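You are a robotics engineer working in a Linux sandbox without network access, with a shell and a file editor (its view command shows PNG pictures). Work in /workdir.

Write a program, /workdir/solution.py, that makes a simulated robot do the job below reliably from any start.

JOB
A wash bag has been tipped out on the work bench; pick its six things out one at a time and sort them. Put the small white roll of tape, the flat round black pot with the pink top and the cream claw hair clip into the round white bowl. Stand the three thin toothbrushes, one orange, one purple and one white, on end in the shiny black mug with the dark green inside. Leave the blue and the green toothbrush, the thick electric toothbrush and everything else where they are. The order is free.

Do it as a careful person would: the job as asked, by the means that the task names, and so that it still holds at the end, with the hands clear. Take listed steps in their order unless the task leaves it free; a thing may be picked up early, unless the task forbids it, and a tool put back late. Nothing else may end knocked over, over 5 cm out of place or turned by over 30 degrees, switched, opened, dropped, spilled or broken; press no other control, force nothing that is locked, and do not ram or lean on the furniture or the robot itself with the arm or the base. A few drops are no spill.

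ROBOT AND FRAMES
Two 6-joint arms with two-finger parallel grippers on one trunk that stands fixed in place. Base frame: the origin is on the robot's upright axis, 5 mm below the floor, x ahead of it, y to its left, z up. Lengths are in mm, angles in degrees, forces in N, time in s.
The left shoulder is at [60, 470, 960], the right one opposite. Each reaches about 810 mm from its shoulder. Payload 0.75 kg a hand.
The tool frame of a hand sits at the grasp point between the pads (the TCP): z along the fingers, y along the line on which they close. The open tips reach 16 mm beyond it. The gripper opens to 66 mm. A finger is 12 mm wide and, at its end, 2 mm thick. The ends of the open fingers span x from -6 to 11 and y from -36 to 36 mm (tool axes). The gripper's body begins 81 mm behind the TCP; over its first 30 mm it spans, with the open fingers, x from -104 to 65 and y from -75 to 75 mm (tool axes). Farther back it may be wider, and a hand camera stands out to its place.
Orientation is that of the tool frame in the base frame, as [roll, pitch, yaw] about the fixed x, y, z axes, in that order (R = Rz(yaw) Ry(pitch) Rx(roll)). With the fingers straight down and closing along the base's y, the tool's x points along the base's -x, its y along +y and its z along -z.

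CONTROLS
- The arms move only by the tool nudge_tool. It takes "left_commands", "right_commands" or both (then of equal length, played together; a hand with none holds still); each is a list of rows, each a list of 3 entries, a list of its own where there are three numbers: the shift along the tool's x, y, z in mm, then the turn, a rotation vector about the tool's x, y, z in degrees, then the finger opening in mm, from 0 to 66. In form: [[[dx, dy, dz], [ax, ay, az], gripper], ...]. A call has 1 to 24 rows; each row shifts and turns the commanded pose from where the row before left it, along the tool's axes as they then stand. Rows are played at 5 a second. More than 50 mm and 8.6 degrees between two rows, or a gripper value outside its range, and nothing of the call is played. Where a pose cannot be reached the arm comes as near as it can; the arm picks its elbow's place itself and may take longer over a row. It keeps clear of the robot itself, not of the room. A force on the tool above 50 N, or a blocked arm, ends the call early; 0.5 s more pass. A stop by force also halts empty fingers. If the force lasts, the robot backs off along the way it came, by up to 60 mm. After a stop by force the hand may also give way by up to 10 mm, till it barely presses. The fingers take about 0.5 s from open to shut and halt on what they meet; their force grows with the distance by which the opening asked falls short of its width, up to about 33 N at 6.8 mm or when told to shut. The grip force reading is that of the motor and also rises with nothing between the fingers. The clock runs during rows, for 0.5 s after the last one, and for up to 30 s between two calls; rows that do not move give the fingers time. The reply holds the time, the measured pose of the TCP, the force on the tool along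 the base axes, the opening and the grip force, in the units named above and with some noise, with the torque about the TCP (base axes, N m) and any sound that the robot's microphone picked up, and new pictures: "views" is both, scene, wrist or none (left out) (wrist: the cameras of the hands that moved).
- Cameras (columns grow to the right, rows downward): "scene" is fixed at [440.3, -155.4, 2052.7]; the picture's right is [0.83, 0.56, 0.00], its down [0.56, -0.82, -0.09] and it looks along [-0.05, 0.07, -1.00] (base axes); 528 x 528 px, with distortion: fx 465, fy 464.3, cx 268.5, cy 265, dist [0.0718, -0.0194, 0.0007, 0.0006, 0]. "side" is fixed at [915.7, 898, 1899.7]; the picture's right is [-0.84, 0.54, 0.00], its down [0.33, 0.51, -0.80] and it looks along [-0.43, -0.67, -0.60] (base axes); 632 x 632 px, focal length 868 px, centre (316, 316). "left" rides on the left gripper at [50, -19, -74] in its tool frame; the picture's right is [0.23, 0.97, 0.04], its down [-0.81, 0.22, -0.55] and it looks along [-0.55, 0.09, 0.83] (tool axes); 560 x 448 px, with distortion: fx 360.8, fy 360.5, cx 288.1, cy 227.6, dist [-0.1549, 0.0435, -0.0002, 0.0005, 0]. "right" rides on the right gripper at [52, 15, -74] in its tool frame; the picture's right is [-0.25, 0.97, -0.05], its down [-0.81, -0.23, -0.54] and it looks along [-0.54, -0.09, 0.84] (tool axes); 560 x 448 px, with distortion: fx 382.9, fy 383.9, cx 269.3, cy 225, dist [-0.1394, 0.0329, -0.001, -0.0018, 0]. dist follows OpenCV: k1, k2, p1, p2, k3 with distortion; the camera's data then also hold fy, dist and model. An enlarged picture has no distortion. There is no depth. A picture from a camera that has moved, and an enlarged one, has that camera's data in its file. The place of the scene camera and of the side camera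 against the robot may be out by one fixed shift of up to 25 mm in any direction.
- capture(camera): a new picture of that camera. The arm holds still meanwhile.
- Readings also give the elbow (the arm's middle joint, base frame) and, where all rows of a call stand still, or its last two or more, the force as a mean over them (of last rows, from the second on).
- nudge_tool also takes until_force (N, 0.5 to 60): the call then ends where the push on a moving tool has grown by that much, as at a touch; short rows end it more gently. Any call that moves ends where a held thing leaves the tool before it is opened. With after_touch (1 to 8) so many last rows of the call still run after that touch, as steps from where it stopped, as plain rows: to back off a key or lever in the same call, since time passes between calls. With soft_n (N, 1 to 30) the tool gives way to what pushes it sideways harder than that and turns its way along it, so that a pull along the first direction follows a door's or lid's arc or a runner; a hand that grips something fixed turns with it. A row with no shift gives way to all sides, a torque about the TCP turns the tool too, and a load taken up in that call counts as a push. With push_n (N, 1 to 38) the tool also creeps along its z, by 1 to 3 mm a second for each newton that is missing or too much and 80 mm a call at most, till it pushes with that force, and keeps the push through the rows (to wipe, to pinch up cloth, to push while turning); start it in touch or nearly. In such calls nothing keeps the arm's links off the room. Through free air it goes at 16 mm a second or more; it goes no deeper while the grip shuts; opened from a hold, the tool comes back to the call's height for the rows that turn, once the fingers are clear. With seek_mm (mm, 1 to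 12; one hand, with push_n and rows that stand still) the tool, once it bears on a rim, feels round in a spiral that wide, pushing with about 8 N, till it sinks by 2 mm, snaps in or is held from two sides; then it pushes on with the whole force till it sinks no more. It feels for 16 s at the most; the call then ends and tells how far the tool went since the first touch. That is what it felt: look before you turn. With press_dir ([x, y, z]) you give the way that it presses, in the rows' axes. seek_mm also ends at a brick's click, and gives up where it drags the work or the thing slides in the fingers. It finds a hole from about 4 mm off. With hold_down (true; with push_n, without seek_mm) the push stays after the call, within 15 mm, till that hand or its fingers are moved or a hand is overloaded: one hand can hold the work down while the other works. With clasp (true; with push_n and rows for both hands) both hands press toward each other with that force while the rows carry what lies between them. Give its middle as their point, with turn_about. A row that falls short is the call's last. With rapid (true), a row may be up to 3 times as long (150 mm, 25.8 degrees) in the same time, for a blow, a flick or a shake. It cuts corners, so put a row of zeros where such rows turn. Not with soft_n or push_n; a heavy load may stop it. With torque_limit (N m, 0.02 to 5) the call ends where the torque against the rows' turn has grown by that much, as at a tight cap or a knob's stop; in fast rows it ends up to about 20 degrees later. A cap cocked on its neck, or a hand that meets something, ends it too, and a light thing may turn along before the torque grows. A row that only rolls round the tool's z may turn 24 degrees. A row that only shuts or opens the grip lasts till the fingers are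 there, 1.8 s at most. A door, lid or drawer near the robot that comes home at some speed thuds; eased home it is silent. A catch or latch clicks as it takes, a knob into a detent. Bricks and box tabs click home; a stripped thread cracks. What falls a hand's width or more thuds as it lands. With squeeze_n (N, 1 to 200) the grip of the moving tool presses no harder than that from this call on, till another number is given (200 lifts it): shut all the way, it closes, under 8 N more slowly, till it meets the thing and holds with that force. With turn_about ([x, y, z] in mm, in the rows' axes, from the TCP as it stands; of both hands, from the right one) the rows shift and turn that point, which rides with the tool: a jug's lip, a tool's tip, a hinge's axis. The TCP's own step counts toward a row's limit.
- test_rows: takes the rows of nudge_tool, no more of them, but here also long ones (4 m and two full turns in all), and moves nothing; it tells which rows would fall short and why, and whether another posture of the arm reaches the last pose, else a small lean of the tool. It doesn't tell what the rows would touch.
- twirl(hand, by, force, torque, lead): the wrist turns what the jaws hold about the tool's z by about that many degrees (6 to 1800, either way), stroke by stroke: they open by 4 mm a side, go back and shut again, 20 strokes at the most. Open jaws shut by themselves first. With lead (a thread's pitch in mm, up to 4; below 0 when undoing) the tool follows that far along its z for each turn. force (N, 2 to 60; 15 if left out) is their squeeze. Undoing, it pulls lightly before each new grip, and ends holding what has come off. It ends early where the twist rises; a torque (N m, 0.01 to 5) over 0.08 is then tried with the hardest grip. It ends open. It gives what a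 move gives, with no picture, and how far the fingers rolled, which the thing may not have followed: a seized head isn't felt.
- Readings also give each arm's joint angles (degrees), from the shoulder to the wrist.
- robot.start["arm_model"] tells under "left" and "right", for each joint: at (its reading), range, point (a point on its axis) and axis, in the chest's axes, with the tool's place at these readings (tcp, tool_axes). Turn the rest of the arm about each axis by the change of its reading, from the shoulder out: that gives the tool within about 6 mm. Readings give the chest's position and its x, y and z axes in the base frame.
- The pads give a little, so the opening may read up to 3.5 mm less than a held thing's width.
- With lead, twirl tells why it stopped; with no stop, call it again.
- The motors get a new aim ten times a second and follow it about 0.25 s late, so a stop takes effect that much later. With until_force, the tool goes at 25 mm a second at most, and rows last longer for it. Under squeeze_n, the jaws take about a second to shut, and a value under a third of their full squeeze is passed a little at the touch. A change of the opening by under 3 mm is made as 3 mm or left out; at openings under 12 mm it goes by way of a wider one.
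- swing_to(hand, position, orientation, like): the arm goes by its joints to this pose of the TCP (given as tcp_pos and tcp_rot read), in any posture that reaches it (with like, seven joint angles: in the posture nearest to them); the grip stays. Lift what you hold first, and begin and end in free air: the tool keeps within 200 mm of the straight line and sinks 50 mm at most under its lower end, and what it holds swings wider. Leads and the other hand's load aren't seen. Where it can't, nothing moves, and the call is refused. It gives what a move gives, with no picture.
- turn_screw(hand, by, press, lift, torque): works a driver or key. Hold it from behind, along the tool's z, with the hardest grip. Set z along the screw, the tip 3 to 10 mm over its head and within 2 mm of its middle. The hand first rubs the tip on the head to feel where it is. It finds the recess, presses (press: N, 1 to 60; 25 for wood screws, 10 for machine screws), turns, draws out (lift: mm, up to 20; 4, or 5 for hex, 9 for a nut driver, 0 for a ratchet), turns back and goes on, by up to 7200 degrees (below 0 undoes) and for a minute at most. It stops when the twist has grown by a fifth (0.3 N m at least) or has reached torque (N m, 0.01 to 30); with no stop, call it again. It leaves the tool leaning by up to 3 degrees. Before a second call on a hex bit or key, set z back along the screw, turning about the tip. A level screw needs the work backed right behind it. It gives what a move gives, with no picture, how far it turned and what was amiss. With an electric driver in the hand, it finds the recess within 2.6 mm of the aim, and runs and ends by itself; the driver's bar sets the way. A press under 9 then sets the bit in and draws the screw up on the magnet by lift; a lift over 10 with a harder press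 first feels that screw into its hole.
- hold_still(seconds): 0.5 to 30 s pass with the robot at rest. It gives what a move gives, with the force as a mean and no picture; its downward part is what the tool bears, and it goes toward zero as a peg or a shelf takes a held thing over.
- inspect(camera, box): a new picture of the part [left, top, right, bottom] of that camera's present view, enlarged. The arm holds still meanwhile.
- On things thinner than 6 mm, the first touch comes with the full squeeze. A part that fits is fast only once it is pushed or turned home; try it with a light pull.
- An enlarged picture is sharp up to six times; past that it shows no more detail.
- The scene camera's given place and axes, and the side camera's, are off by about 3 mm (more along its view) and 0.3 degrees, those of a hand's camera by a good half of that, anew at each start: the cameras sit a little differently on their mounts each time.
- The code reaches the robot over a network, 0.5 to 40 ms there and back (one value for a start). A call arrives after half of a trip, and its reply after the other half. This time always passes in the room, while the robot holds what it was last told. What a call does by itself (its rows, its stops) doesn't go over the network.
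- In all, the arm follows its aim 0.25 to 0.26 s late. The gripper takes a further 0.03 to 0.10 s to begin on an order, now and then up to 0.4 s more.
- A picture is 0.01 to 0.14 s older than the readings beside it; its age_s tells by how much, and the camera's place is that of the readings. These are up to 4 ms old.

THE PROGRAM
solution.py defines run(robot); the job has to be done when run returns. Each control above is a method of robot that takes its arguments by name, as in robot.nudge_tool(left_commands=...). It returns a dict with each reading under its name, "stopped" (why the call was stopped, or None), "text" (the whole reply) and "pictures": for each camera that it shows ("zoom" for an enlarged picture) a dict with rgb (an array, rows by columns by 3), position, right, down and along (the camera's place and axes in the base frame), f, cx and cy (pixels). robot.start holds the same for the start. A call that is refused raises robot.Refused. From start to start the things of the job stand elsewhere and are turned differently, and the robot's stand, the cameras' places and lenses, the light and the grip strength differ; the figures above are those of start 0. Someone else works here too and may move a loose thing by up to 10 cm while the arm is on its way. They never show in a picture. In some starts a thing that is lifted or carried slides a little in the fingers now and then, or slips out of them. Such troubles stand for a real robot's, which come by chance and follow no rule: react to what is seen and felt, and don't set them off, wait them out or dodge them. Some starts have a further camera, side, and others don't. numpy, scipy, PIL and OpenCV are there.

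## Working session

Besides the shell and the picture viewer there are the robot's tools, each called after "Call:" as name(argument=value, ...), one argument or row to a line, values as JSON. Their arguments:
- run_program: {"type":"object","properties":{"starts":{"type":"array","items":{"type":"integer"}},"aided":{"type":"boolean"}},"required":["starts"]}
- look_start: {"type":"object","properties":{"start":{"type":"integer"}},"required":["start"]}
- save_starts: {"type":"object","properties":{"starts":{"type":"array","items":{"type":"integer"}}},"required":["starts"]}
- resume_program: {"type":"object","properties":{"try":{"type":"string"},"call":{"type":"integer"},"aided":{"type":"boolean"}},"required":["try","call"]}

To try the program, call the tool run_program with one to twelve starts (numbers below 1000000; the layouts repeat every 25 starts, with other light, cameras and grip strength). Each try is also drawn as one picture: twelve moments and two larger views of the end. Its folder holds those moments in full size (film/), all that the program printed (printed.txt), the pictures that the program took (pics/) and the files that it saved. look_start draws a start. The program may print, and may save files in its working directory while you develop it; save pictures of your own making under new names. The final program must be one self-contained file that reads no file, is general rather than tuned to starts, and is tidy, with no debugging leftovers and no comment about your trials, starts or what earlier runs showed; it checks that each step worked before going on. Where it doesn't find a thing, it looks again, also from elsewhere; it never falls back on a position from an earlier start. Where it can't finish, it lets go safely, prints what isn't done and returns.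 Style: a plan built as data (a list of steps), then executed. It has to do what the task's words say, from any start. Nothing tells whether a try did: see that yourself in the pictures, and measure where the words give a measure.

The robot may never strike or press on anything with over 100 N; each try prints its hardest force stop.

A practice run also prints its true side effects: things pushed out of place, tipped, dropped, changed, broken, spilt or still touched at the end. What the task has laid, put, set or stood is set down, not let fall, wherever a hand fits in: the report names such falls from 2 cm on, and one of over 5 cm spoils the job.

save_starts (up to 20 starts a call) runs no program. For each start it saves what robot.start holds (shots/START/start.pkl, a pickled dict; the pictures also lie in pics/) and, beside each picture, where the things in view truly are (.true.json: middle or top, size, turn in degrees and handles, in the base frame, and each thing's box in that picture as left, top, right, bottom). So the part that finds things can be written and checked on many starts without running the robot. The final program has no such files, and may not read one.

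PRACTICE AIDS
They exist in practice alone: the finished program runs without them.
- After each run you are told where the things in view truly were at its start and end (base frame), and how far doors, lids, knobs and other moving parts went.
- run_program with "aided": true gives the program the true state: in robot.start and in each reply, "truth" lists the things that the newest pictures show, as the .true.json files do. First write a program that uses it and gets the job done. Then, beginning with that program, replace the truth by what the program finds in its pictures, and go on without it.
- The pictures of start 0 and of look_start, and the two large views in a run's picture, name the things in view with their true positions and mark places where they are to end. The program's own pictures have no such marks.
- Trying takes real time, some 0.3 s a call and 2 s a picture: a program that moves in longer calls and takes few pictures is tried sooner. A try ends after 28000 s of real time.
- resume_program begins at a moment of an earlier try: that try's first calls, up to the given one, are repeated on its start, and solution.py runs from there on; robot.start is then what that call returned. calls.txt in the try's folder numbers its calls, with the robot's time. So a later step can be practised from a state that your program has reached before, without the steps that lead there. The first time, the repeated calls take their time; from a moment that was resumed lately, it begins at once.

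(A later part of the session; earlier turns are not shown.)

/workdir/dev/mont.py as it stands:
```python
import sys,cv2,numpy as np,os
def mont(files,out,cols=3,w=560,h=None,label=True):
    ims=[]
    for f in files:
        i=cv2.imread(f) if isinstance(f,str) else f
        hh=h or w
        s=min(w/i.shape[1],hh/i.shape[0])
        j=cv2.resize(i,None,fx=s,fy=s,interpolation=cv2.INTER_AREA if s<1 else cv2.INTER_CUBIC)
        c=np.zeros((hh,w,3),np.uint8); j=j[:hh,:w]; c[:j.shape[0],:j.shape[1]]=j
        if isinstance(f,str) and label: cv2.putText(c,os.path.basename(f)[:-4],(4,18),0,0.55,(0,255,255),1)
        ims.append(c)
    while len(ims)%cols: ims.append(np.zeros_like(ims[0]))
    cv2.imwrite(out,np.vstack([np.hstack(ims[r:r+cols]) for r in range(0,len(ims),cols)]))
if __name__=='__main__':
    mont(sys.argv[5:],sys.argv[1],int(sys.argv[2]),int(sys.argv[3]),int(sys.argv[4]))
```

View /workdir/pics/a.png

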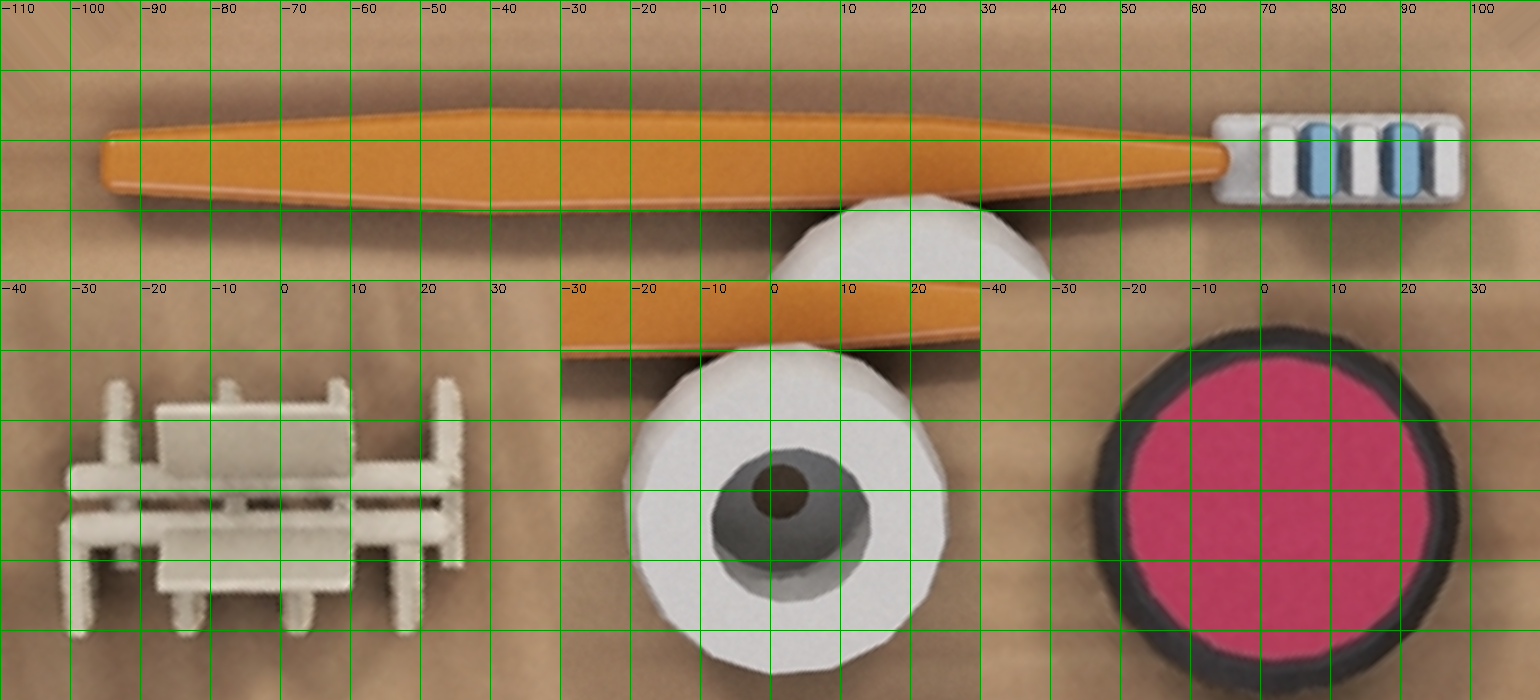

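```bash
cd /workdir && ls -la . dev runs && cat dev/p1_base.py
```

```text
.:
total 44
drwxr-xr-x  7 agent agent  4096 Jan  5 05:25 .
drwxr-xr-x 22 root  root   4096 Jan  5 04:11 ..
drwxr-xr-x  2 agent agent  4096 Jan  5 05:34 dev
drwxr-xr-x  2 agent agent  4096 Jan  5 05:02 pics
drwxr-xr-x 14 agent agent  4096 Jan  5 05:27 runs
drwxr-xr-x 42 agent agent  4096 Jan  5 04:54 shots
-rw-r--r--  1 agent agent 10643 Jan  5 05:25 solution.py
drwxr-xr-x  3 agent agent  4096 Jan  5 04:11 start0

dev:
total 64
drwxr-xr-x 2 agent agent  4096 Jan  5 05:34 .
drwxr-xr-x 7 agent agent  4096 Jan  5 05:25 ..
-rw-r--r-- 1 agent agent 10643 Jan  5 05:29 collect1.py
-rw-r--r-- 1 agent agent   763 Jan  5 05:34 common.py
-rw-r--r-- 1 agent agent  2115 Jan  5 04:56 exp_base.py
-rw-r--r-- 1 agent agent   978 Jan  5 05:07 kin0.py
-rw-r--r-- 1 agent agent   793 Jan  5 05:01 mont.py
-rw-r--r-- 1 agent agent  6873 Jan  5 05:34 p1_base.py
-rw-r--r-- 1 agent agent  4018 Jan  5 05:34 p2_view.py
-rw-r--r-- 1 agent agent  4566 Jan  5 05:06 reg0.py
-rw-r--r-- 1 agent agent  1152 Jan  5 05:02 t1.py
-rw-r--r-- 1 agent agent  1041 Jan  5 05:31 t2.py

runs:
total 56
drwxr-xr-x 14 agent agent 4096 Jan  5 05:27 .
drwxr-xr-x  7 agent agent 4096 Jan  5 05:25 ..
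drwxr-xr-x  4 agent agent 4096 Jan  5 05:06 003_start0
drwxr-xr-x  4 agent agent 4096 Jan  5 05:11 004_start0
drwxr-xr-x  4 agent agent 4096 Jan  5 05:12 004_start4
drwxr-xr-x  4 agent agent 4096 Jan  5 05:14 005_start0
drwxr-xr-x  4 agent agent 4096 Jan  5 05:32 006_start1
drwxr-xr-x  4 agent agent 4096 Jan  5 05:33 006_start13
drwxr-xr-x  4 agent agent 4096 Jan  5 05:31 006_start16
drwxr-xr-x  4 agent agent 4096 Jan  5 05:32 006_start2
drwxr-xr-x  4 agent agent 4096 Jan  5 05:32 006_start20
drwxr-xr-x  4 agent agent 4096 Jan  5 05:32 006_start24
drwxr-xr-x  4 agent agent 4096 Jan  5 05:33 006_start36
drwxr-xr-x  4 agent agent 4096 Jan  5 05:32 006_start6
import itertools
from dataclasses import dataclass, replace

import cv2
import numpy as np
from scipy.ndimage import map_coordinates
from scipy.optimize import least_squares, minimize
from scipy.spatial import cKDTree
from scipy.spatial.transform import Rotation

# ------------------------------------------------------------------ geometry
# Poses are 4x4 matrices in mm; most helpers also take stacks of them.

X, Y, Z = np.eye(3)


def pose(position=(0, 0, 0), rotation=np.eye(3)):
    position, rotation = np.asarray(position, float), np.asarray(rotation, float)
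    out = np.zeros(np.broadcast_shapes(position.shape[:-1], rotation.shape[:-2]) + (4, 4))
    out[..., :3, :3], out[..., :3, 3], out[..., 3, 3] = rotation, position, 1
    return out


def turn(axis, degrees):
    """Pure rotation(s) about a unit axis."""
    vectors = np.multiply.outer(np.radians(degrees), axis)
    matrices = Rotation.from_rotvec(vectors.reshape(-1, 3)).as_matrix()
    return pose(rotation=matrices.reshape(vectors.shape + (3,)))


def apply(frame, points):
    return points @ np.swapaxes(frame[..., :3, :3], -1, -2) + frame[..., None, :3, 3]


def difference(new, old):
    """Shift (mm) and rotation vector (rad) from one pose to another, in base axes."""
    return np.r_[new[:3, 3] - old[:3, 3], Rotation.from_matrix(new[:3, :3] @ old[:3, :3].T).as_rotvec()]


def displaced(frame, change):
    return pose(frame[:3, 3] + change[:3], Rotation.from_rotvec(change[3:]).as_matrix() @ frame[:3, :3])


def combinations(*values):
    """Every combination of the given values, as one flat array per argument."""
    return [grid.ravel() for grid in np.meshgrid(*values, indexing='ij')]


def circle(radius, z=0.0, count=32):
    angle = np.linspace(0, 2 * np.pi, count, endpoint=False)
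    return np.c_[radius * np.cos(angle), radius * np.sin(angle), np.full(count, z)]


# ---------------------------------------------------------------- kinematics
# Joints (degrees): waist, shoulder, elbow, forearm roll, wrist pitch, wrist roll.

SHOULDERS = {'left': np.array([60.0, 470, 960]), 'right': np.array([60.0, -470, 960])}
JOINT_SIGNS = {'left': np.array([-1, 1, 1, -1, 1, -1]), 'right': np.ones(6)}
UPPER_ARM, FOREARM, HAND, UPPER_ARM_BEND = 305.85, 300.0, 199.7, 11.23
JOINT_AXES = (Z, Y, Y, Z, Y, Z)
LINK_LENGTHS = (0, UPPER_ARM, FOREARM, 0, HAND, 0)
JOINT_LOW = np.array([-100, -60, 38, -120, 15, -168])
JOINT_HIGH = np.array([100, 66, 160, 120, 118, 168])


def link_frames(side, joints):
    """The frame at the far end of each link; the last is the tool's."""
    angles = np.asarray(joints, float) + [0, UPPER_ARM_BEND, -UPPER_ARM_BEND, 0, 0, 0]
    frames = [pose(SHOULDERS[side])]
    for i, (axis, length) in enumerate(zip(JOINT_AXES, LINK_LENGTHS)):
        frames.append(frames[-1] @ turn(axis, angles[..., i]) @ pose(length * Z))
    return frames[1:]


def forward(side, joints):
    return link_frames(side, joints)[-1]


def inverse(side, tool):
    """Joints for tool pose(s), elbow up and wrist bent forward; NaN where out of reach."""
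    wrist = tool[..., :3, 3] - HAND * tool[..., :3, 2] - SHOULDERS[side]
    span = np.linalg.norm(wrist, axis=-1)
    with np.errstate(invalid='ignore'):
        rise = np.arccos((UPPER_ARM ** 2 + span ** 2 - FOREARM ** 2) / (2 * UPPER_ARM * span))
        fold = np.arccos((span ** 2 - UPPER_ARM ** 2 - FOREARM ** 2) / (2 * UPPER_ARM * FOREARM))
    waist = np.degrees(np.arctan2(wrist[..., 1], wrist[..., 0]))
    lean = np.degrees(np.arctan2(np.hypot(wrist[..., 0], wrist[..., 1]), wrist[..., 2]) - rise)
    forearm = turn(Z, waist) @ turn(Y, np.nan_to_num(lean + np.degrees(fold)))
    rest = np.swapaxes(forearm, -1, -2) @ tool
    return np.stack([waist, lean - UPPER_ARM_BEND, np.degrees(fold) + UPPER_ARM_BEND,
                     np.degrees(np.arctan2(rest[..., 1, 2], rest[..., 0, 2])),
                     np.degrees(np.arccos(np.clip(rest[..., 2, 2], -1, 1))),
                     np.degrees(np.arctan2(rest[..., 2, 1], -rest[..., 2, 0]))], axis=-1)


def jacobian(side, joints):
    """Shift (mm) and rotation (rad) of the tool for one degree of each joint."""
    tool = forward(side, joints)
    return np.array([difference(moved, tool) * 100 for moved in forward(side, joints + np.eye(6) / 100)]).T


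def shifted(side, joints, shift, keep_turn=False):
    """Joints that shift the tool.

    The elbow sticks and would make the shoulder reverse, so unless the tool has to keep its
    orientation the elbow stays nearly still and the tool is allowed to nod a little instead.
    """
    target = displaced(forward(side, joints), np.r_[shift, 0, 0, 0])
    weights = np.r_[1, 1, 1, [100 if keep_turn else 5] * 3]
    reluctance = np.diag([0.003, 0.003, 0.003 if keep_turn else 0.5, 0.003, 0.003, 0.003])
    result = np.array(joints, float)
    for _ in range(5):
        miss = np.r_[difference(target, forward(side, result)) * weights, reluctance @ (joints - result)]
        slope = np.vstack([jacobian(side, result) * weights[:, None], reluctance])
        result += np.linalg.lstsq(slope, miss, rcond=None)[0]
    return result


# ------------------------------------------------------------------- cameras

@dataclass
class Picture:
    """A picture with its lens data and its camera's pose (x right, y down, z along the view)."""
    data: dict
    frame: np.ndarray

    @classmethod
    def of(cls, data):
        axes = Rotation.from_matrix(np.array([data['right'], data['down'], data['along']]).T)
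        return cls(data, pose(data['position'], axes.as_matrix()))

    @property
    def eye(self):
        return self.frame[:3, 3]

    def project(self, points):
        local = (points - self.eye).astype(np.float32) @ self.frame[:3, :3].astype(np.float32)
        depth = np.maximum(local[..., 2], 1)
        x, y = local[..., 0] / depth, local[..., 1] / depth
        r2 = x * x + y * y
        if self.data.get('dist') is not None:
            k1, k2, p1, p2, k3 = map(float, self.data['dist'])
            gain = 1 + r2 * (k1 + r2 * (k2 + r2 * k3))
            x, y = (x * gain + 2 * p1 * x * y + p2 * (r2 + 2 * x * x),
                    y * gain + 2 * p2 * x * y + p1 * (r2 + 2 * y * y))
        pixels = np.stack([self.data['cx'] - 0.5 + self.data['f'] * x,
                           self.data['cy'] - 0.5 + self.data.get('fy', self.data['f']) * y], axis=-1)
        pixels[(depth <= 1) | (r2 > 1.8)] = -1000
        return pixels.astype(np.float32)

    def colours_at(self, points):
        """Colours at a 2-D array of points, and which of the points are in view."""
        pixels, rgb = self.project(points), self.data['rgb']
        column, row = pixels[..., 0], pixels[..., 1]
        seen = (column >= 0) & (row >= 0) & (column <= rgb.shape[1] - 1) & (row <= rgb.shape[0] - 1)
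        return cv2.remap(rgb, pixels, None, cv2.INTER_LINEAR, borderMode=cv2.BORDER_REPLICATE), seen
```

```bash
cd /workdir && cat dev/p2_view.py dev/common.py dev/reg0.py dev/collect1.py
```

```text
def blur(image, sigma):
    """Gaussian blur; wide ones are done on a shrunken copy."""
    image = np.asarray(image, np.float32)
    shrink = int(sigma // 3)
    if shrink < 2:
        return cv2.GaussianBlur(image, (0, 0), sigma)
    small = cv2.resize(image, None, fx=1 / shrink, fy=1 / shrink, interpolation=cv2.INTER_AREA)
    return cv2.resize(cv2.GaussianBlur(small, (0, 0), sigma / shrink), image.shape[1::-1])


def local_mean(image, mask, sigma):
    """Blur that takes in the masked cells only; it fades to zero far from them."""
    weight = mask.astype(np.float32).reshape(mask.shape + (1,) * (image.ndim - 2))
    return blur(image * weight, sigma) / (blur(mask, sigma).reshape(weight.shape) + 1e-3)


def shrunk(mask, cells):
    kernel = cv2.getStructuringElement(cv2.MORPH_ELLIPSE, (2 * cells + 1,) * 2)
    return cv2.erode(mask.astype(np.uint8), kernel) > 0


def grown(mask, cells):
    return ~shrunk(~mask, cells)


def ramp(value, zero, one):
    return np.clip((value - zero) / (one - zero), 0, 1)


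class TopView:
    """Pictures from one eye laid flat on the bench top: rows run along x, columns along y."""

    def __init__(self, pictures, level, area, cell=1.0):
        self.eye, self.level, self.cell = pictures[0].eye, level, cell
        self.corner = np.array(area[0], float)
        x, y = np.meshgrid(*(np.arange(low, high, cell) for low, high in zip(*area)), indexing='ij')
        self.points = np.stack([x, y, np.full(x.shape, level)], axis=-1)
        self.logs = np.zeros(self.points.shape, np.float32)
        self.seen = np.zeros(x.shape, bool)
        for picture in pictures:
            colours, seen = picture.colours_at(self.points)
            logs = np.log(colours.astype(np.float32) + 8)
            shared = seen & self.seen
            if shared.sum() > 100:
                logs += np.median((self.logs - logs)[shared], axis=0)
            self.logs[seen] = logs[seen]
            self.seen |= seen

    def tell_wood(self, likely):
        """Find the bare wood, starting from cells that are mostly wood, and colours relative to it.

        red is log(R/G), yellow is log(G/B) and light the log brightness, each less that of the
        wood nearby, which cancels the light's colour and strength.
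        """
        logs = local_mean(self.logs, self.seen, 0.7)
        tone = logs @ np.array([[1, -1, 0], [0, 1, -1], [1 / 3] * 3], np.float32).T
        sample = tone[likely & self.seen]
        tone -= np.median(sample[::7], axis=0) if len(sample) else 0
        rough = blur(np.abs(logs - local_mean(logs, self.seen, 2)).max(axis=-1), 1.5)
        smooth = self.seen & (rough < 0.03)
        for tolerance, reach in ((1.6, 60), (1.0, 25)):
            wood = smooth & likely & (np.square(tone / (0.08, 0.13, 0.7)).sum(axis=-1) < tolerance ** 2)
            tone -= local_mean(tone, shrunk(wood, 2), reach / self.cell)
        self.red, self.yellow, self.light = np.moveaxis(tone, -1, 0)
        self.rough = rough * shrunk(self.seen, 3)
        self.strange = np.linalg.norm(tone / (0.08, 0.13, 0.7), axis=-1)
        self.wood = smooth & (self.strange < 1)
        return self

    def cells(self, points):
        """Fractional row and column at which points in space appear."""
        stretch = (self.eye[2] - self.level) / np.maximum(self.eye[2] - points[..., 2:], 1)
        return (self.eye[:2] + (points[..., :2] - self.eye[:2]) * stretch - self.corner) / self.cell

    def point(self, cells, height):
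        """The points at a height above the bench that appear at the given cells."""
        flat = self.corner + np.asarray(cells) * self.cell
        place = flat + (self.eye[:2] - flat) * height / (self.eye[2] - self.level)
        return np.concatenate([place, np.full(place.shape[:-1] + (1,), self.level + height)], axis=-1)

    def sample(self, layer, points):
        """A layer's values where the points appear; zero outside the view."""
        return map_coordinates(layer, np.moveaxis(self.cells(points), -1, 0), np.float32, order=1)

import sys,pickle,glob,time,json
sys.path.insert(0,'/workdir/dev')
from mont import mont
for _f in sorted(glob.glob('/workdir/dev/p[0-9]_*.py')): exec(compile(open(_f).read(),_f,'exec'))
np.set_printoptions(suppress=True,precision=1,linewidth=200)
RUNS=[f'/workdir/runs/006_start{r}' for r in (1,2,6,13,16,20,24,36)]
def load(run):
    log=pickle.load(open(run+'/log.pkl','rb'))
    tiles=[Picture.of(r['pictures']['zoom']) for k,h,r in log if k=='zoom']
    zb=[t for t in log[0][2]['truth'] if t['name']=='toothbrush'][0]['foot_top_z'][0]
    return log,tiles,zb
def bgr(v): return np.clip(np.exp(v.logs)-8,0,255).astype(np.uint8)[...,::-1].copy()
def rpose(r,h): return pose(r[h+'_tcp_pos'],Rotation.from_euler('xyz',r[h+'_tcp_rot'],degrees=True).as_matrix())
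import pickle,numpy as np,cv2,sys,time
from scipy.spatial.transform import Rotation as Rot
sys.path.insert(0,'dev')
from mont import mont
class Cam:
    def __init__(s,c):
        s.c=c; s.p=np.array(c['position'],float)
        U,_,V=np.linalg.svd(np.array([c['right'],c['down'],c['along']]).T); s.R=U@V
        s.rgb=c['rgb']
    def proj(s,P):
        c=s.c
        d=(P-s.p)@s.R; z=d[...,2]; x=d[...,0]/z; y=d[...,1]/z
        r2=x*x+y*y
        if 'dist' in c:
            k1,k2,p1,p2,k3=c['dist']; k=1+k1*r2+k2*r2*r2
            x,y=x*k+2*p1*x*y+p2*(r2+2*x*x),y*k+p1*(r2+2*y*y)+2*p2*x*y
        u=np.stack([c['cx']+c['f']*x,c['cy']+c.get('fy',c['f'])*y],-1)-0.5
        u[(z<1)|(r2>2)]=-100
        return u
    def moved(s,t,w):
        o=Cam(s.c); o.p=s.p+t; o.R=Rot.from_rotvec(w).as_matrix()@s.R; return o
    def ortho(s,P):
        u=s.proj(P).astype(np.float32)
        return cv2.remap(s.rgb,u[...,0],u[...,1],cv2.INTER_LINEAR)
G=lambda a,s: cv2.GaussianBlur(a,(0,0),s)
def wood(o,res):
    L=np.log(G(o.astype(np.float32),0.8)+4)
    a=L[...,0]-L[...,1]; b=L[...,1]-L[...,2]; v=L.mean(2)
    m=(a>0.1)&(a<0.5)&(b>0.02)&(b<0.8)&(v>3.9)
    gx=cv2.Sobel(v,cv2.CV_32F,1,0)/8; gy=cv2.Sobel(v,cv2.CV_32F,0,1)/8
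    m&=np.hypot(gx,gy)<0.05
    return cv2.erode(m.astype(np.uint8),np.ones((5,5) if res<1.5 else (3,3))).astype(np.float32)
def band(o,m,s1,s2):
    v=np.log(o.astype(np.float32).mean(2)+4)
    h=G(v*m,s1)/(G(m,s1)+1e-4)-G(v*m,s2)/(G(m,s2)+1e-4)
    h*=m
    return h/np.sqrt(G(h*h,3*s2)/(G(m,3*s2)+1e-3)+0.004**2)
def grid(x0,x1,y0,y1,z,res):
    X,Y=np.meshgrid(np.arange(x0,x1,res,dtype=float),np.arange(y0,y1,res,dtype=float),indexing='ij')
    return np.stack([X,Y,X*0+z],-1)
def mosaic(Z,P):
    o=np.zeros(P.shape,np.uint8)
    for c in Z:
        i=c.ortho(P); m=cv2.erode((i.max(2)>0).astype(np.uint8),np.ones((3,3)))>0
        o[m]=i[m]
    return o
def refine(cam,P,A,mA,res,s1,s2,n):
    for it in range(n):
        o=cam.ortho(P); m=wood(o,res); B=band(o,m,s1,s2)
        w=cv2.erode(m*mA,np.ones((3,3)))>0
        if w.sum()<100: return cam,0,None
        S=(A+B)/2
        gx=cv2.Sobel(S,cv2.CV_32F,0,1)[w]/8/res; gy=cv2.Sobel(S,cv2.CV_32F,1,0)[w]/8/res
        d=P[w]-cam.p
        g=np.c_[gx,gy,-(gx*d[:,0]+gy*d[:,1])/d[:,2]]
        J=np.c_[g,np.cross(d,g)]
        r=(B-A)[w]
        W=1/(1+r*r)
        H=J.T@(J*W[:,None]); dx=np.linalg.solve(H+np.diag([1e-2]*3+[100]*3),J.T@(r*W))*1.6
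        cam=cam.moved(dx[:3],dx[3:])
    return cam,np.corrcoef(A[w],B[w])[0,1],w.sum()*res*res
def coarse(cam,P,A,mA,res,R=50):
    o=cam.ortho(P); m=wood(o,res); B=band(o,m,0.8,3)
    k=int(R/res)
    pad=lambda a: cv2.copyMakeBorder(a,k,k,k,k,cv2.BORDER_CONSTANT)
    c=cv2.matchTemplate(pad(A),B,cv2.TM_CCORR)/np.sqrt(cv2.matchTemplate(pad(mA),m,cv2.TM_CCORR)+50)
    i,j=np.unravel_index(c.argmax(),c.shape)
    return c.max(),cam.moved(np.array([(i-k)*res,(j-k)*res,0]),np.zeros(3))
def register(cam,Z,zb):
    c=cam.p+cam.R[:,2]*(zb-cam.p[2])/cam.R[2,2]*0.6
    P2=grid(c[0]-220,c[0]+220,c[1]-260,c[1]+260,zb,2); o=mosaic(Z,P2); m2=wood(o,2); A2=band(o,m2,0.8,3)
    P1=grid(c[0]-200,c[0]+200,c[1]-220,c[1]+220,zb,1); o=mosaic(Z,P1); m1=wood(o,1); A1=band(o,m1,1.0,4)
    C=[]
    for rz in (-6,-4,-2,0,2,4,6):
        for dz in (-24,-12,0,12,24):
            C.append(coarse(cam.moved(np.array([0,0,dz]),np.radians([0,0,rz])),P2,A2,m2,2))
    C.sort(key=lambda t:-t[0])
    best=max((refine(c[1],P2,A2,m2,2,0.8,3,20) for c in C[:4]),key=lambda t:t[1])
    best=refine(coarse(best[0],P2,A2,m2,2)[1],P2,A2,m2,2,0.8,3,10)
    return refine(best[0],P1,A1,m1,1,1.0,4,12)
def pose(r,h):
    return np.array(r[h+'_tcp_pos'],float), Rot.from_euler('xyz',r[h+'_tcp_rot'],degrees=True).as_matrix()
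if __name__=='__main__':
  np.set_printoptions(suppress=True,precision=1,linewidth=200)
  for run in sys.argv[1:]:
    log=pickle.load(open(run+'/log.pkl','rb'))
    Z=[Cam(r['pictures']['zoom']) for k,h,r in log if k=='zoom']
    th=log[0][2]['truth']
    zb=[t for t in th if t['name']=='toothbrush'][0]['foot_top_z'][0]
    out=[]
    for k,h,r in log:
        if k=='go': last=r
        if k=='cap' and h!='scene':
            cam=Cam(r['pictures'][h]); t=time.time()
            c,s,n=register(cam,Z,zb)
            p,R=pose(last,h); E=c.R@cam.R.T
            pt=c.p+E@(p-cam.p); w=Rot.from_matrix(E).as_rotvec(degrees=True)
            print(h[0],np.round(last[h+'_joint angles']).astype(int),'ncc %.2f'%s,n,'dp',pt-p,'w base',w,'w tool',R.T@w)
            out.append((h,last,s,n,pt-p,w))
    pickle.dump(out,open(run+'/reg.pkl','wb'))
import itertools
from dataclasses import dataclass, replace

import cv2
import numpy as np
from scipy.optimize import least_squares, minimize
from scipy.spatial import cKDTree
from scipy.spatial.transform import Rotation

# ------------------------------------------------------------------ geometry
# Poses are 4x4 matrices in mm; most helpers also take stacks of them.

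X, Y, Z = np.eye(3)


def pose(position=(0, 0, 0), rotation=np.eye(3)):
    position, rotation = np.asarray(position, float), np.asarray(rotation, float)
    out = np.zeros(np.broadcast_shapes(position.shape[:-1], rotation.shape[:-2]) + (4, 4))
    out[..., :3, :3], out[..., :3, 3], out[..., 3, 3] = rotation, position, 1
    return out


def turn(axis, degrees):
    """Pure rotation(s) about a unit axis."""
    vectors = np.multiply.outer(np.radians(degrees), axis)
    matrices = Rotation.from_rotvec(vectors.reshape(-1, 3)).as_matrix()
    return pose(rotation=matrices.reshape(vectors.shape + (3,)))


def apply(frame, points):
    return points @ np.swapaxes(frame[..., :3, :3], -1, -2) + frame[..., None, :3, 3]


def difference(new, old):
    """Shift (mm) and rotation vector (rad) from one pose to another, in base axes."""
    return np.r_[new[:3, 3] - old[:3, 3], Rotation.from_matrix(new[:3, :3] @ old[:3, :3].T).as_rotvec()]


def displaced(frame, change):
    return pose(frame[:3, 3] + change[:3], Rotation.from_rotvec(change[3:]).as_matrix() @ frame[:3, :3])


def combinations(*values):
    """Every combination of the given values, as one flat array per argument."""
    return [grid.ravel() for grid in np.meshgrid(*values, indexing='ij')]


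def circle(radius, z=0.0, count=32):
    angle = np.linspace(0, 2 * np.pi, count, endpoint=False)
    return np.c_[radius * np.cos(angle), radius * np.sin(angle), np.full(count, z)]


# ---------------------------------------------------------------- kinematics
# Joints (degrees): waist, shoulder, elbow, forearm roll, wrist pitch, wrist roll.

SHOULDERS = {'left': np.array([60.0, 470, 960]), 'right': np.array([60.0, -470, 960])}
JOINT_SIGNS = {'left': np.array([-1, 1, 1, -1, 1, -1]), 'right': np.ones(6)}
UPPER_ARM, FOREARM, HAND, UPPER_ARM_BEND = 305.85, 300.0, 199.7, 11.23
JOINT_AXES = (Z, Y, Y, Z, Y, Z)
LINK_LENGTHS = (0, UPPER_ARM, FOREARM, 0, HAND, 0)
JOINT_LOW = np.array([-100, -60, 38, -120, 15, -168])
JOINT_HIGH = np.array([100, 66, 160, 120, 118, 168])


def link_frames(side, joints):
    """The frame at the far end of each link; the last is the tool's."""
    angles = np.asarray(joints, float) + [0, UPPER_ARM_BEND, -UPPER_ARM_BEND, 0, 0, 0]
    frames = [pose(SHOULDERS[side])]
    for i, (axis, length) in enumerate(zip(JOINT_AXES, LINK_LENGTHS)):
        frames.append(frames[-1] @ turn(axis, angles[..., i]) @ pose(length * Z))
    return frames[1:]


def forward(side, joints):
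    return link_frames(side, joints)[-1]


def inverse(side, tool):
    """Joints for tool pose(s), elbow up and wrist bent forward; NaN where out of reach."""
    wrist = tool[..., :3, 3] - HAND * tool[..., :3, 2] - SHOULDERS[side]
    span = np.linalg.norm(wrist, axis=-1)
    with np.errstate(invalid='ignore'):
        rise = np.arccos((UPPER_ARM ** 2 + span ** 2 - FOREARM ** 2) / (2 * UPPER_ARM * span))
        fold = np.arccos((span ** 2 - UPPER_ARM ** 2 - FOREARM ** 2) / (2 * UPPER_ARM * FOREARM))
    waist = np.degrees(np.arctan2(wrist[..., 1], wrist[..., 0]))
    lean = np.degrees(np.arctan2(np.hypot(wrist[..., 0], wrist[..., 1]), wrist[..., 2]) - rise)
    forearm = turn(Z, waist) @ turn(Y, np.nan_to_num(lean + np.degrees(fold)))
    rest = np.swapaxes(forearm, -1, -2) @ tool
    return np.stack([waist, lean - UPPER_ARM_BEND, np.degrees(fold) + UPPER_ARM_BEND,
                     np.degrees(np.arctan2(rest[..., 1, 2], rest[..., 0, 2])),
                     np.degrees(np.arccos(np.clip(rest[..., 2, 2], -1, 1))),
                     np.degrees(np.arctan2(rest[..., 2, 1], -rest[..., 2, 0]))], axis=-1)


def jacobian(side, joints):
    """Shift (mm) and rotation (rad) of the tool for one degree of each joint."""
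    tool = forward(side, joints)
    return np.array([difference(moved, tool) * 100 for moved in forward(side, joints + np.eye(6) / 100)]).T


def shifted(side, joints, shift, keep_turn=False):
    """Joints that shift the tool.

    The elbow sticks and would make the shoulder reverse, so unless the tool has to keep its
    orientation the elbow stays nearly still and the tool is allowed to nod a little instead.
    """
    target = displaced(forward(side, joints), np.r_[shift, 0, 0, 0])
    weights = np.r_[1, 1, 1, [100 if keep_turn else 5] * 3]
    reluctance = np.diag([0.003, 0.003, 0.003 if keep_turn else 0.5, 0.003, 0.003, 0.003])
    result = np.array(joints, float)
    for _ in range(5):
        miss = np.r_[difference(target, forward(side, result)) * weights, reluctance @ (joints - result)]
        slope = np.vstack([jacobian(side, result) * weights[:, None], reluctance])
        result += np.linalg.lstsq(slope, miss, rcond=None)[0]
    return result


# ------------------------------------------------------------------- cameras

@dataclass
class Picture:
    """A picture with its lens data and its camera's pose (x right, y down, z along the view)."""
    data: dict
    frame: np.ndarray

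    @classmethod
    def of(cls, data):
        axes = Rotation.from_matrix(np.array([data['right'], data['down'], data['along']]).T)
        return cls(data, pose(data['position'], axes.as_matrix()))

    @property
    def eye(self):
        return self.frame[:3, 3]

    def project(self, points):
        local = (points - self.eye).astype(np.float32) @ self.frame[:3, :3].astype(np.float32)
        depth = np.maximum(local[..., 2], 1)
        x, y = local[..., 0] / depth, local[..., 1] / depth
        r2 = x * x + y * y
        if self.data.get('dist') is not None:
            k1, k2, p1, p2, k3 = map(float, self.data['dist'])
            gain = 1 + r2 * (k1 + r2 * (k2 + r2 * k3))
            x, y = (x * gain + 2 * p1 * x * y + p2 * (r2 + 2 * x * x),
                    y * gain + 2 * p2 * x * y + p1 * (r2 + 2 * y * y))
        pixels = np.stack([self.data['cx'] - 0.5 + self.data['f'] * x,
                           self.data['cy'] - 0.5 + self.data.get('fy', self.data['f']) * y], axis=-1)
        pixels[(depth <= 1) | (r2 > 1.8)] = -1000
        return pixels.astype(np.float32)

    def colours_at(self, points):
        """Colours at a 2-D array of points, and which of the points are in view."""
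        pixels, rgb = self.project(points), self.data['rgb']
        column, row = pixels[..., 0], pixels[..., 1]
        seen = (column >= 0) & (row >= 0) & (column <= rgb.shape[1] - 1) & (row <= rgb.shape[0] - 1)
        return cv2.remap(rgb, pixels, None, cv2.INTER_LINEAR, borderMode=cv2.BORDER_REPLICATE), seen

import pickle
PARK={'left':np.array([0,-27,97,0,108,0.]),'right':np.array([-15,-27,97,0,108,0.])}
class A:
    def __init__(s,robot,side,log):
        s.robot,s.side,s.log=robot,side,log; s.read(robot.start); s.aim=s.q.copy()
    def read(s,r):
        s.T=pose(r[s.side+'_tcp_pos'],Rotation.from_euler('xyz',r[s.side+'_tcp_rot'],degrees=True).as_matrix()); s.q=inverse(s.side,s.T); s.r=r
    def go(s,q,op=66,pic=False,tag=''):
        for attempt in range(3):
            dense=forward(s.side,np.linspace(s.aim,q,21))
            d=np.array([difference(b,a) for a,b in zip(dense,dense[1:])])
            n=int(max(np.linalg.norm(d[:,:3],axis=1).max()*20/(45/(attempt+1)),np.degrees(np.linalg.norm(d[:,3:],axis=1).max())*20/8.3))+1
            P=forward(s.side,np.linspace(s.aim,q,n+1)); S=np.linalg.inv(P[:-1])@P[1:]
            rows=[[m[:3,3].tolist(),Rotation.from_matrix(m[:3,:3]).as_rotvec(degrees=True).tolist(),op] for m in S]+[[[0,0,0],[0,0,0],op]]*(2 if pic else 0)
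            for i in range(0,len(rows),24):
                r=s.robot.nudge_tool(**{s.side+'_commands':rows[i:i+24]},**({'views':'wrist'} if pic and i+24>=len(rows) else {})); s.read(r)
                if r['stopped']: break
            s.log.append(('go',(s.side,q,tag),r))
            if r['stopped'] or 'out of reach' in r['text']:
                print('STOP',s.side,q.round(),s.q.round(),(r['stopped'] or 'reach')[:80]); s.aim=s.q.copy()
            else: s.aim=np.array(q,float); return
def run(robot):
    log=[('start',None,robot.start)]
    zb=[t for t in robot.start['truth'] if t['name']=='toothbrush'][0]['foot_top_z'][0]
    arms={h:A(robot,h,log) for h in SHOULDERS}
    try:
        for h,a in arms.items(): a.go(PARK[h])
        sc=Picture.of(robot.start['pictures']['scene'])
        pts=np.stack(combinations(np.arange(270,800,20),np.arange(-640,520,20),[800,930]),-1)
        u=sc.project(pts); u=u[((u>0)&(u<527)).all(1)]
        lo,hi=u.min(0),u.max(0); size=400*sc.data['f']/(sc.eye[2]-860)
        n=np.ceil((hi-lo)/(size-4)).astype(int)
        for x in np.linspace(lo[0],hi[0]-size,n[0]):
            for y in np.linspace(lo[1],hi[1]-size,n[1]):
                if ((u>[x,y])&(u<[x+size,y+size])).all(1).sum()>10:
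                    log.append(('zoom','scene',robot.inspect(camera='scene',box=[int(max(x,0)),int(max(y,0)),int(x+size),int(y+size)])))
        for h,a in arms.items():
            sg=1 if h=='left' else -1
            def cfg(x,y,z,tilt,roll,side=0):
                p=np.array([x,sg*y,z]); d=p-SHOULDERS[h]
                q=inverse(h,pose(p)@turn(Z,np.degrees(np.arctan2(d[1],d[0]))+side)@turn(Y,180-tilt)@turn(Z,roll))
                assert (q>JOINT_LOW-5).all() and (q<JOINT_HIGH+3).all(),q
                return q
            a.go(cfg(400,170,1160,12,0),pic=True)
            a.go(cfg(450,150,zb+190,25,150*sg),pic=True)
            a.go(cfg(430,300,zb+190,5,60*sg),pic=True)
            a.go(cfg(450,30,zb+170,30,-60*sg),pic=True)
            p=[t for t in robot.start['truth'] if t['name']=='tape roll'][0]['centre']
            y=np.clip(p[1],-60,30)
            a.go(cfg(420,sg*y,zb+170,35,0),pic=True)
            for t in range(5,45,3):
                try: q=cfg(420,sg*y,zb+85,t,0)
                except AssertionError: continue
                if q[2]>40: break
            a.go(shifted(h,q,50*Z),pic=True,tag='hover')
            T=forward(h,q)[:3,3]
            for dz in (12,12,0,0,0):
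                a.go(shifted(h,a.aim,T+dz*Z-a.T[:3,3]),tag=('creep',T+dz*Z))
            a.go(a.aim,pic=True,op=40)
            a.go(shifted(h,q,130*Z))
            if h=='right':
                a.go(cfg(480,330,zb+240,65,130,40),pic=True)
                a.go(cfg(480,250,zb+240,60,-130,-30),pic=True)
            a.go(PARK[h])
    finally:
        pickle.dump(log,open('log.pkl','wb'))
```

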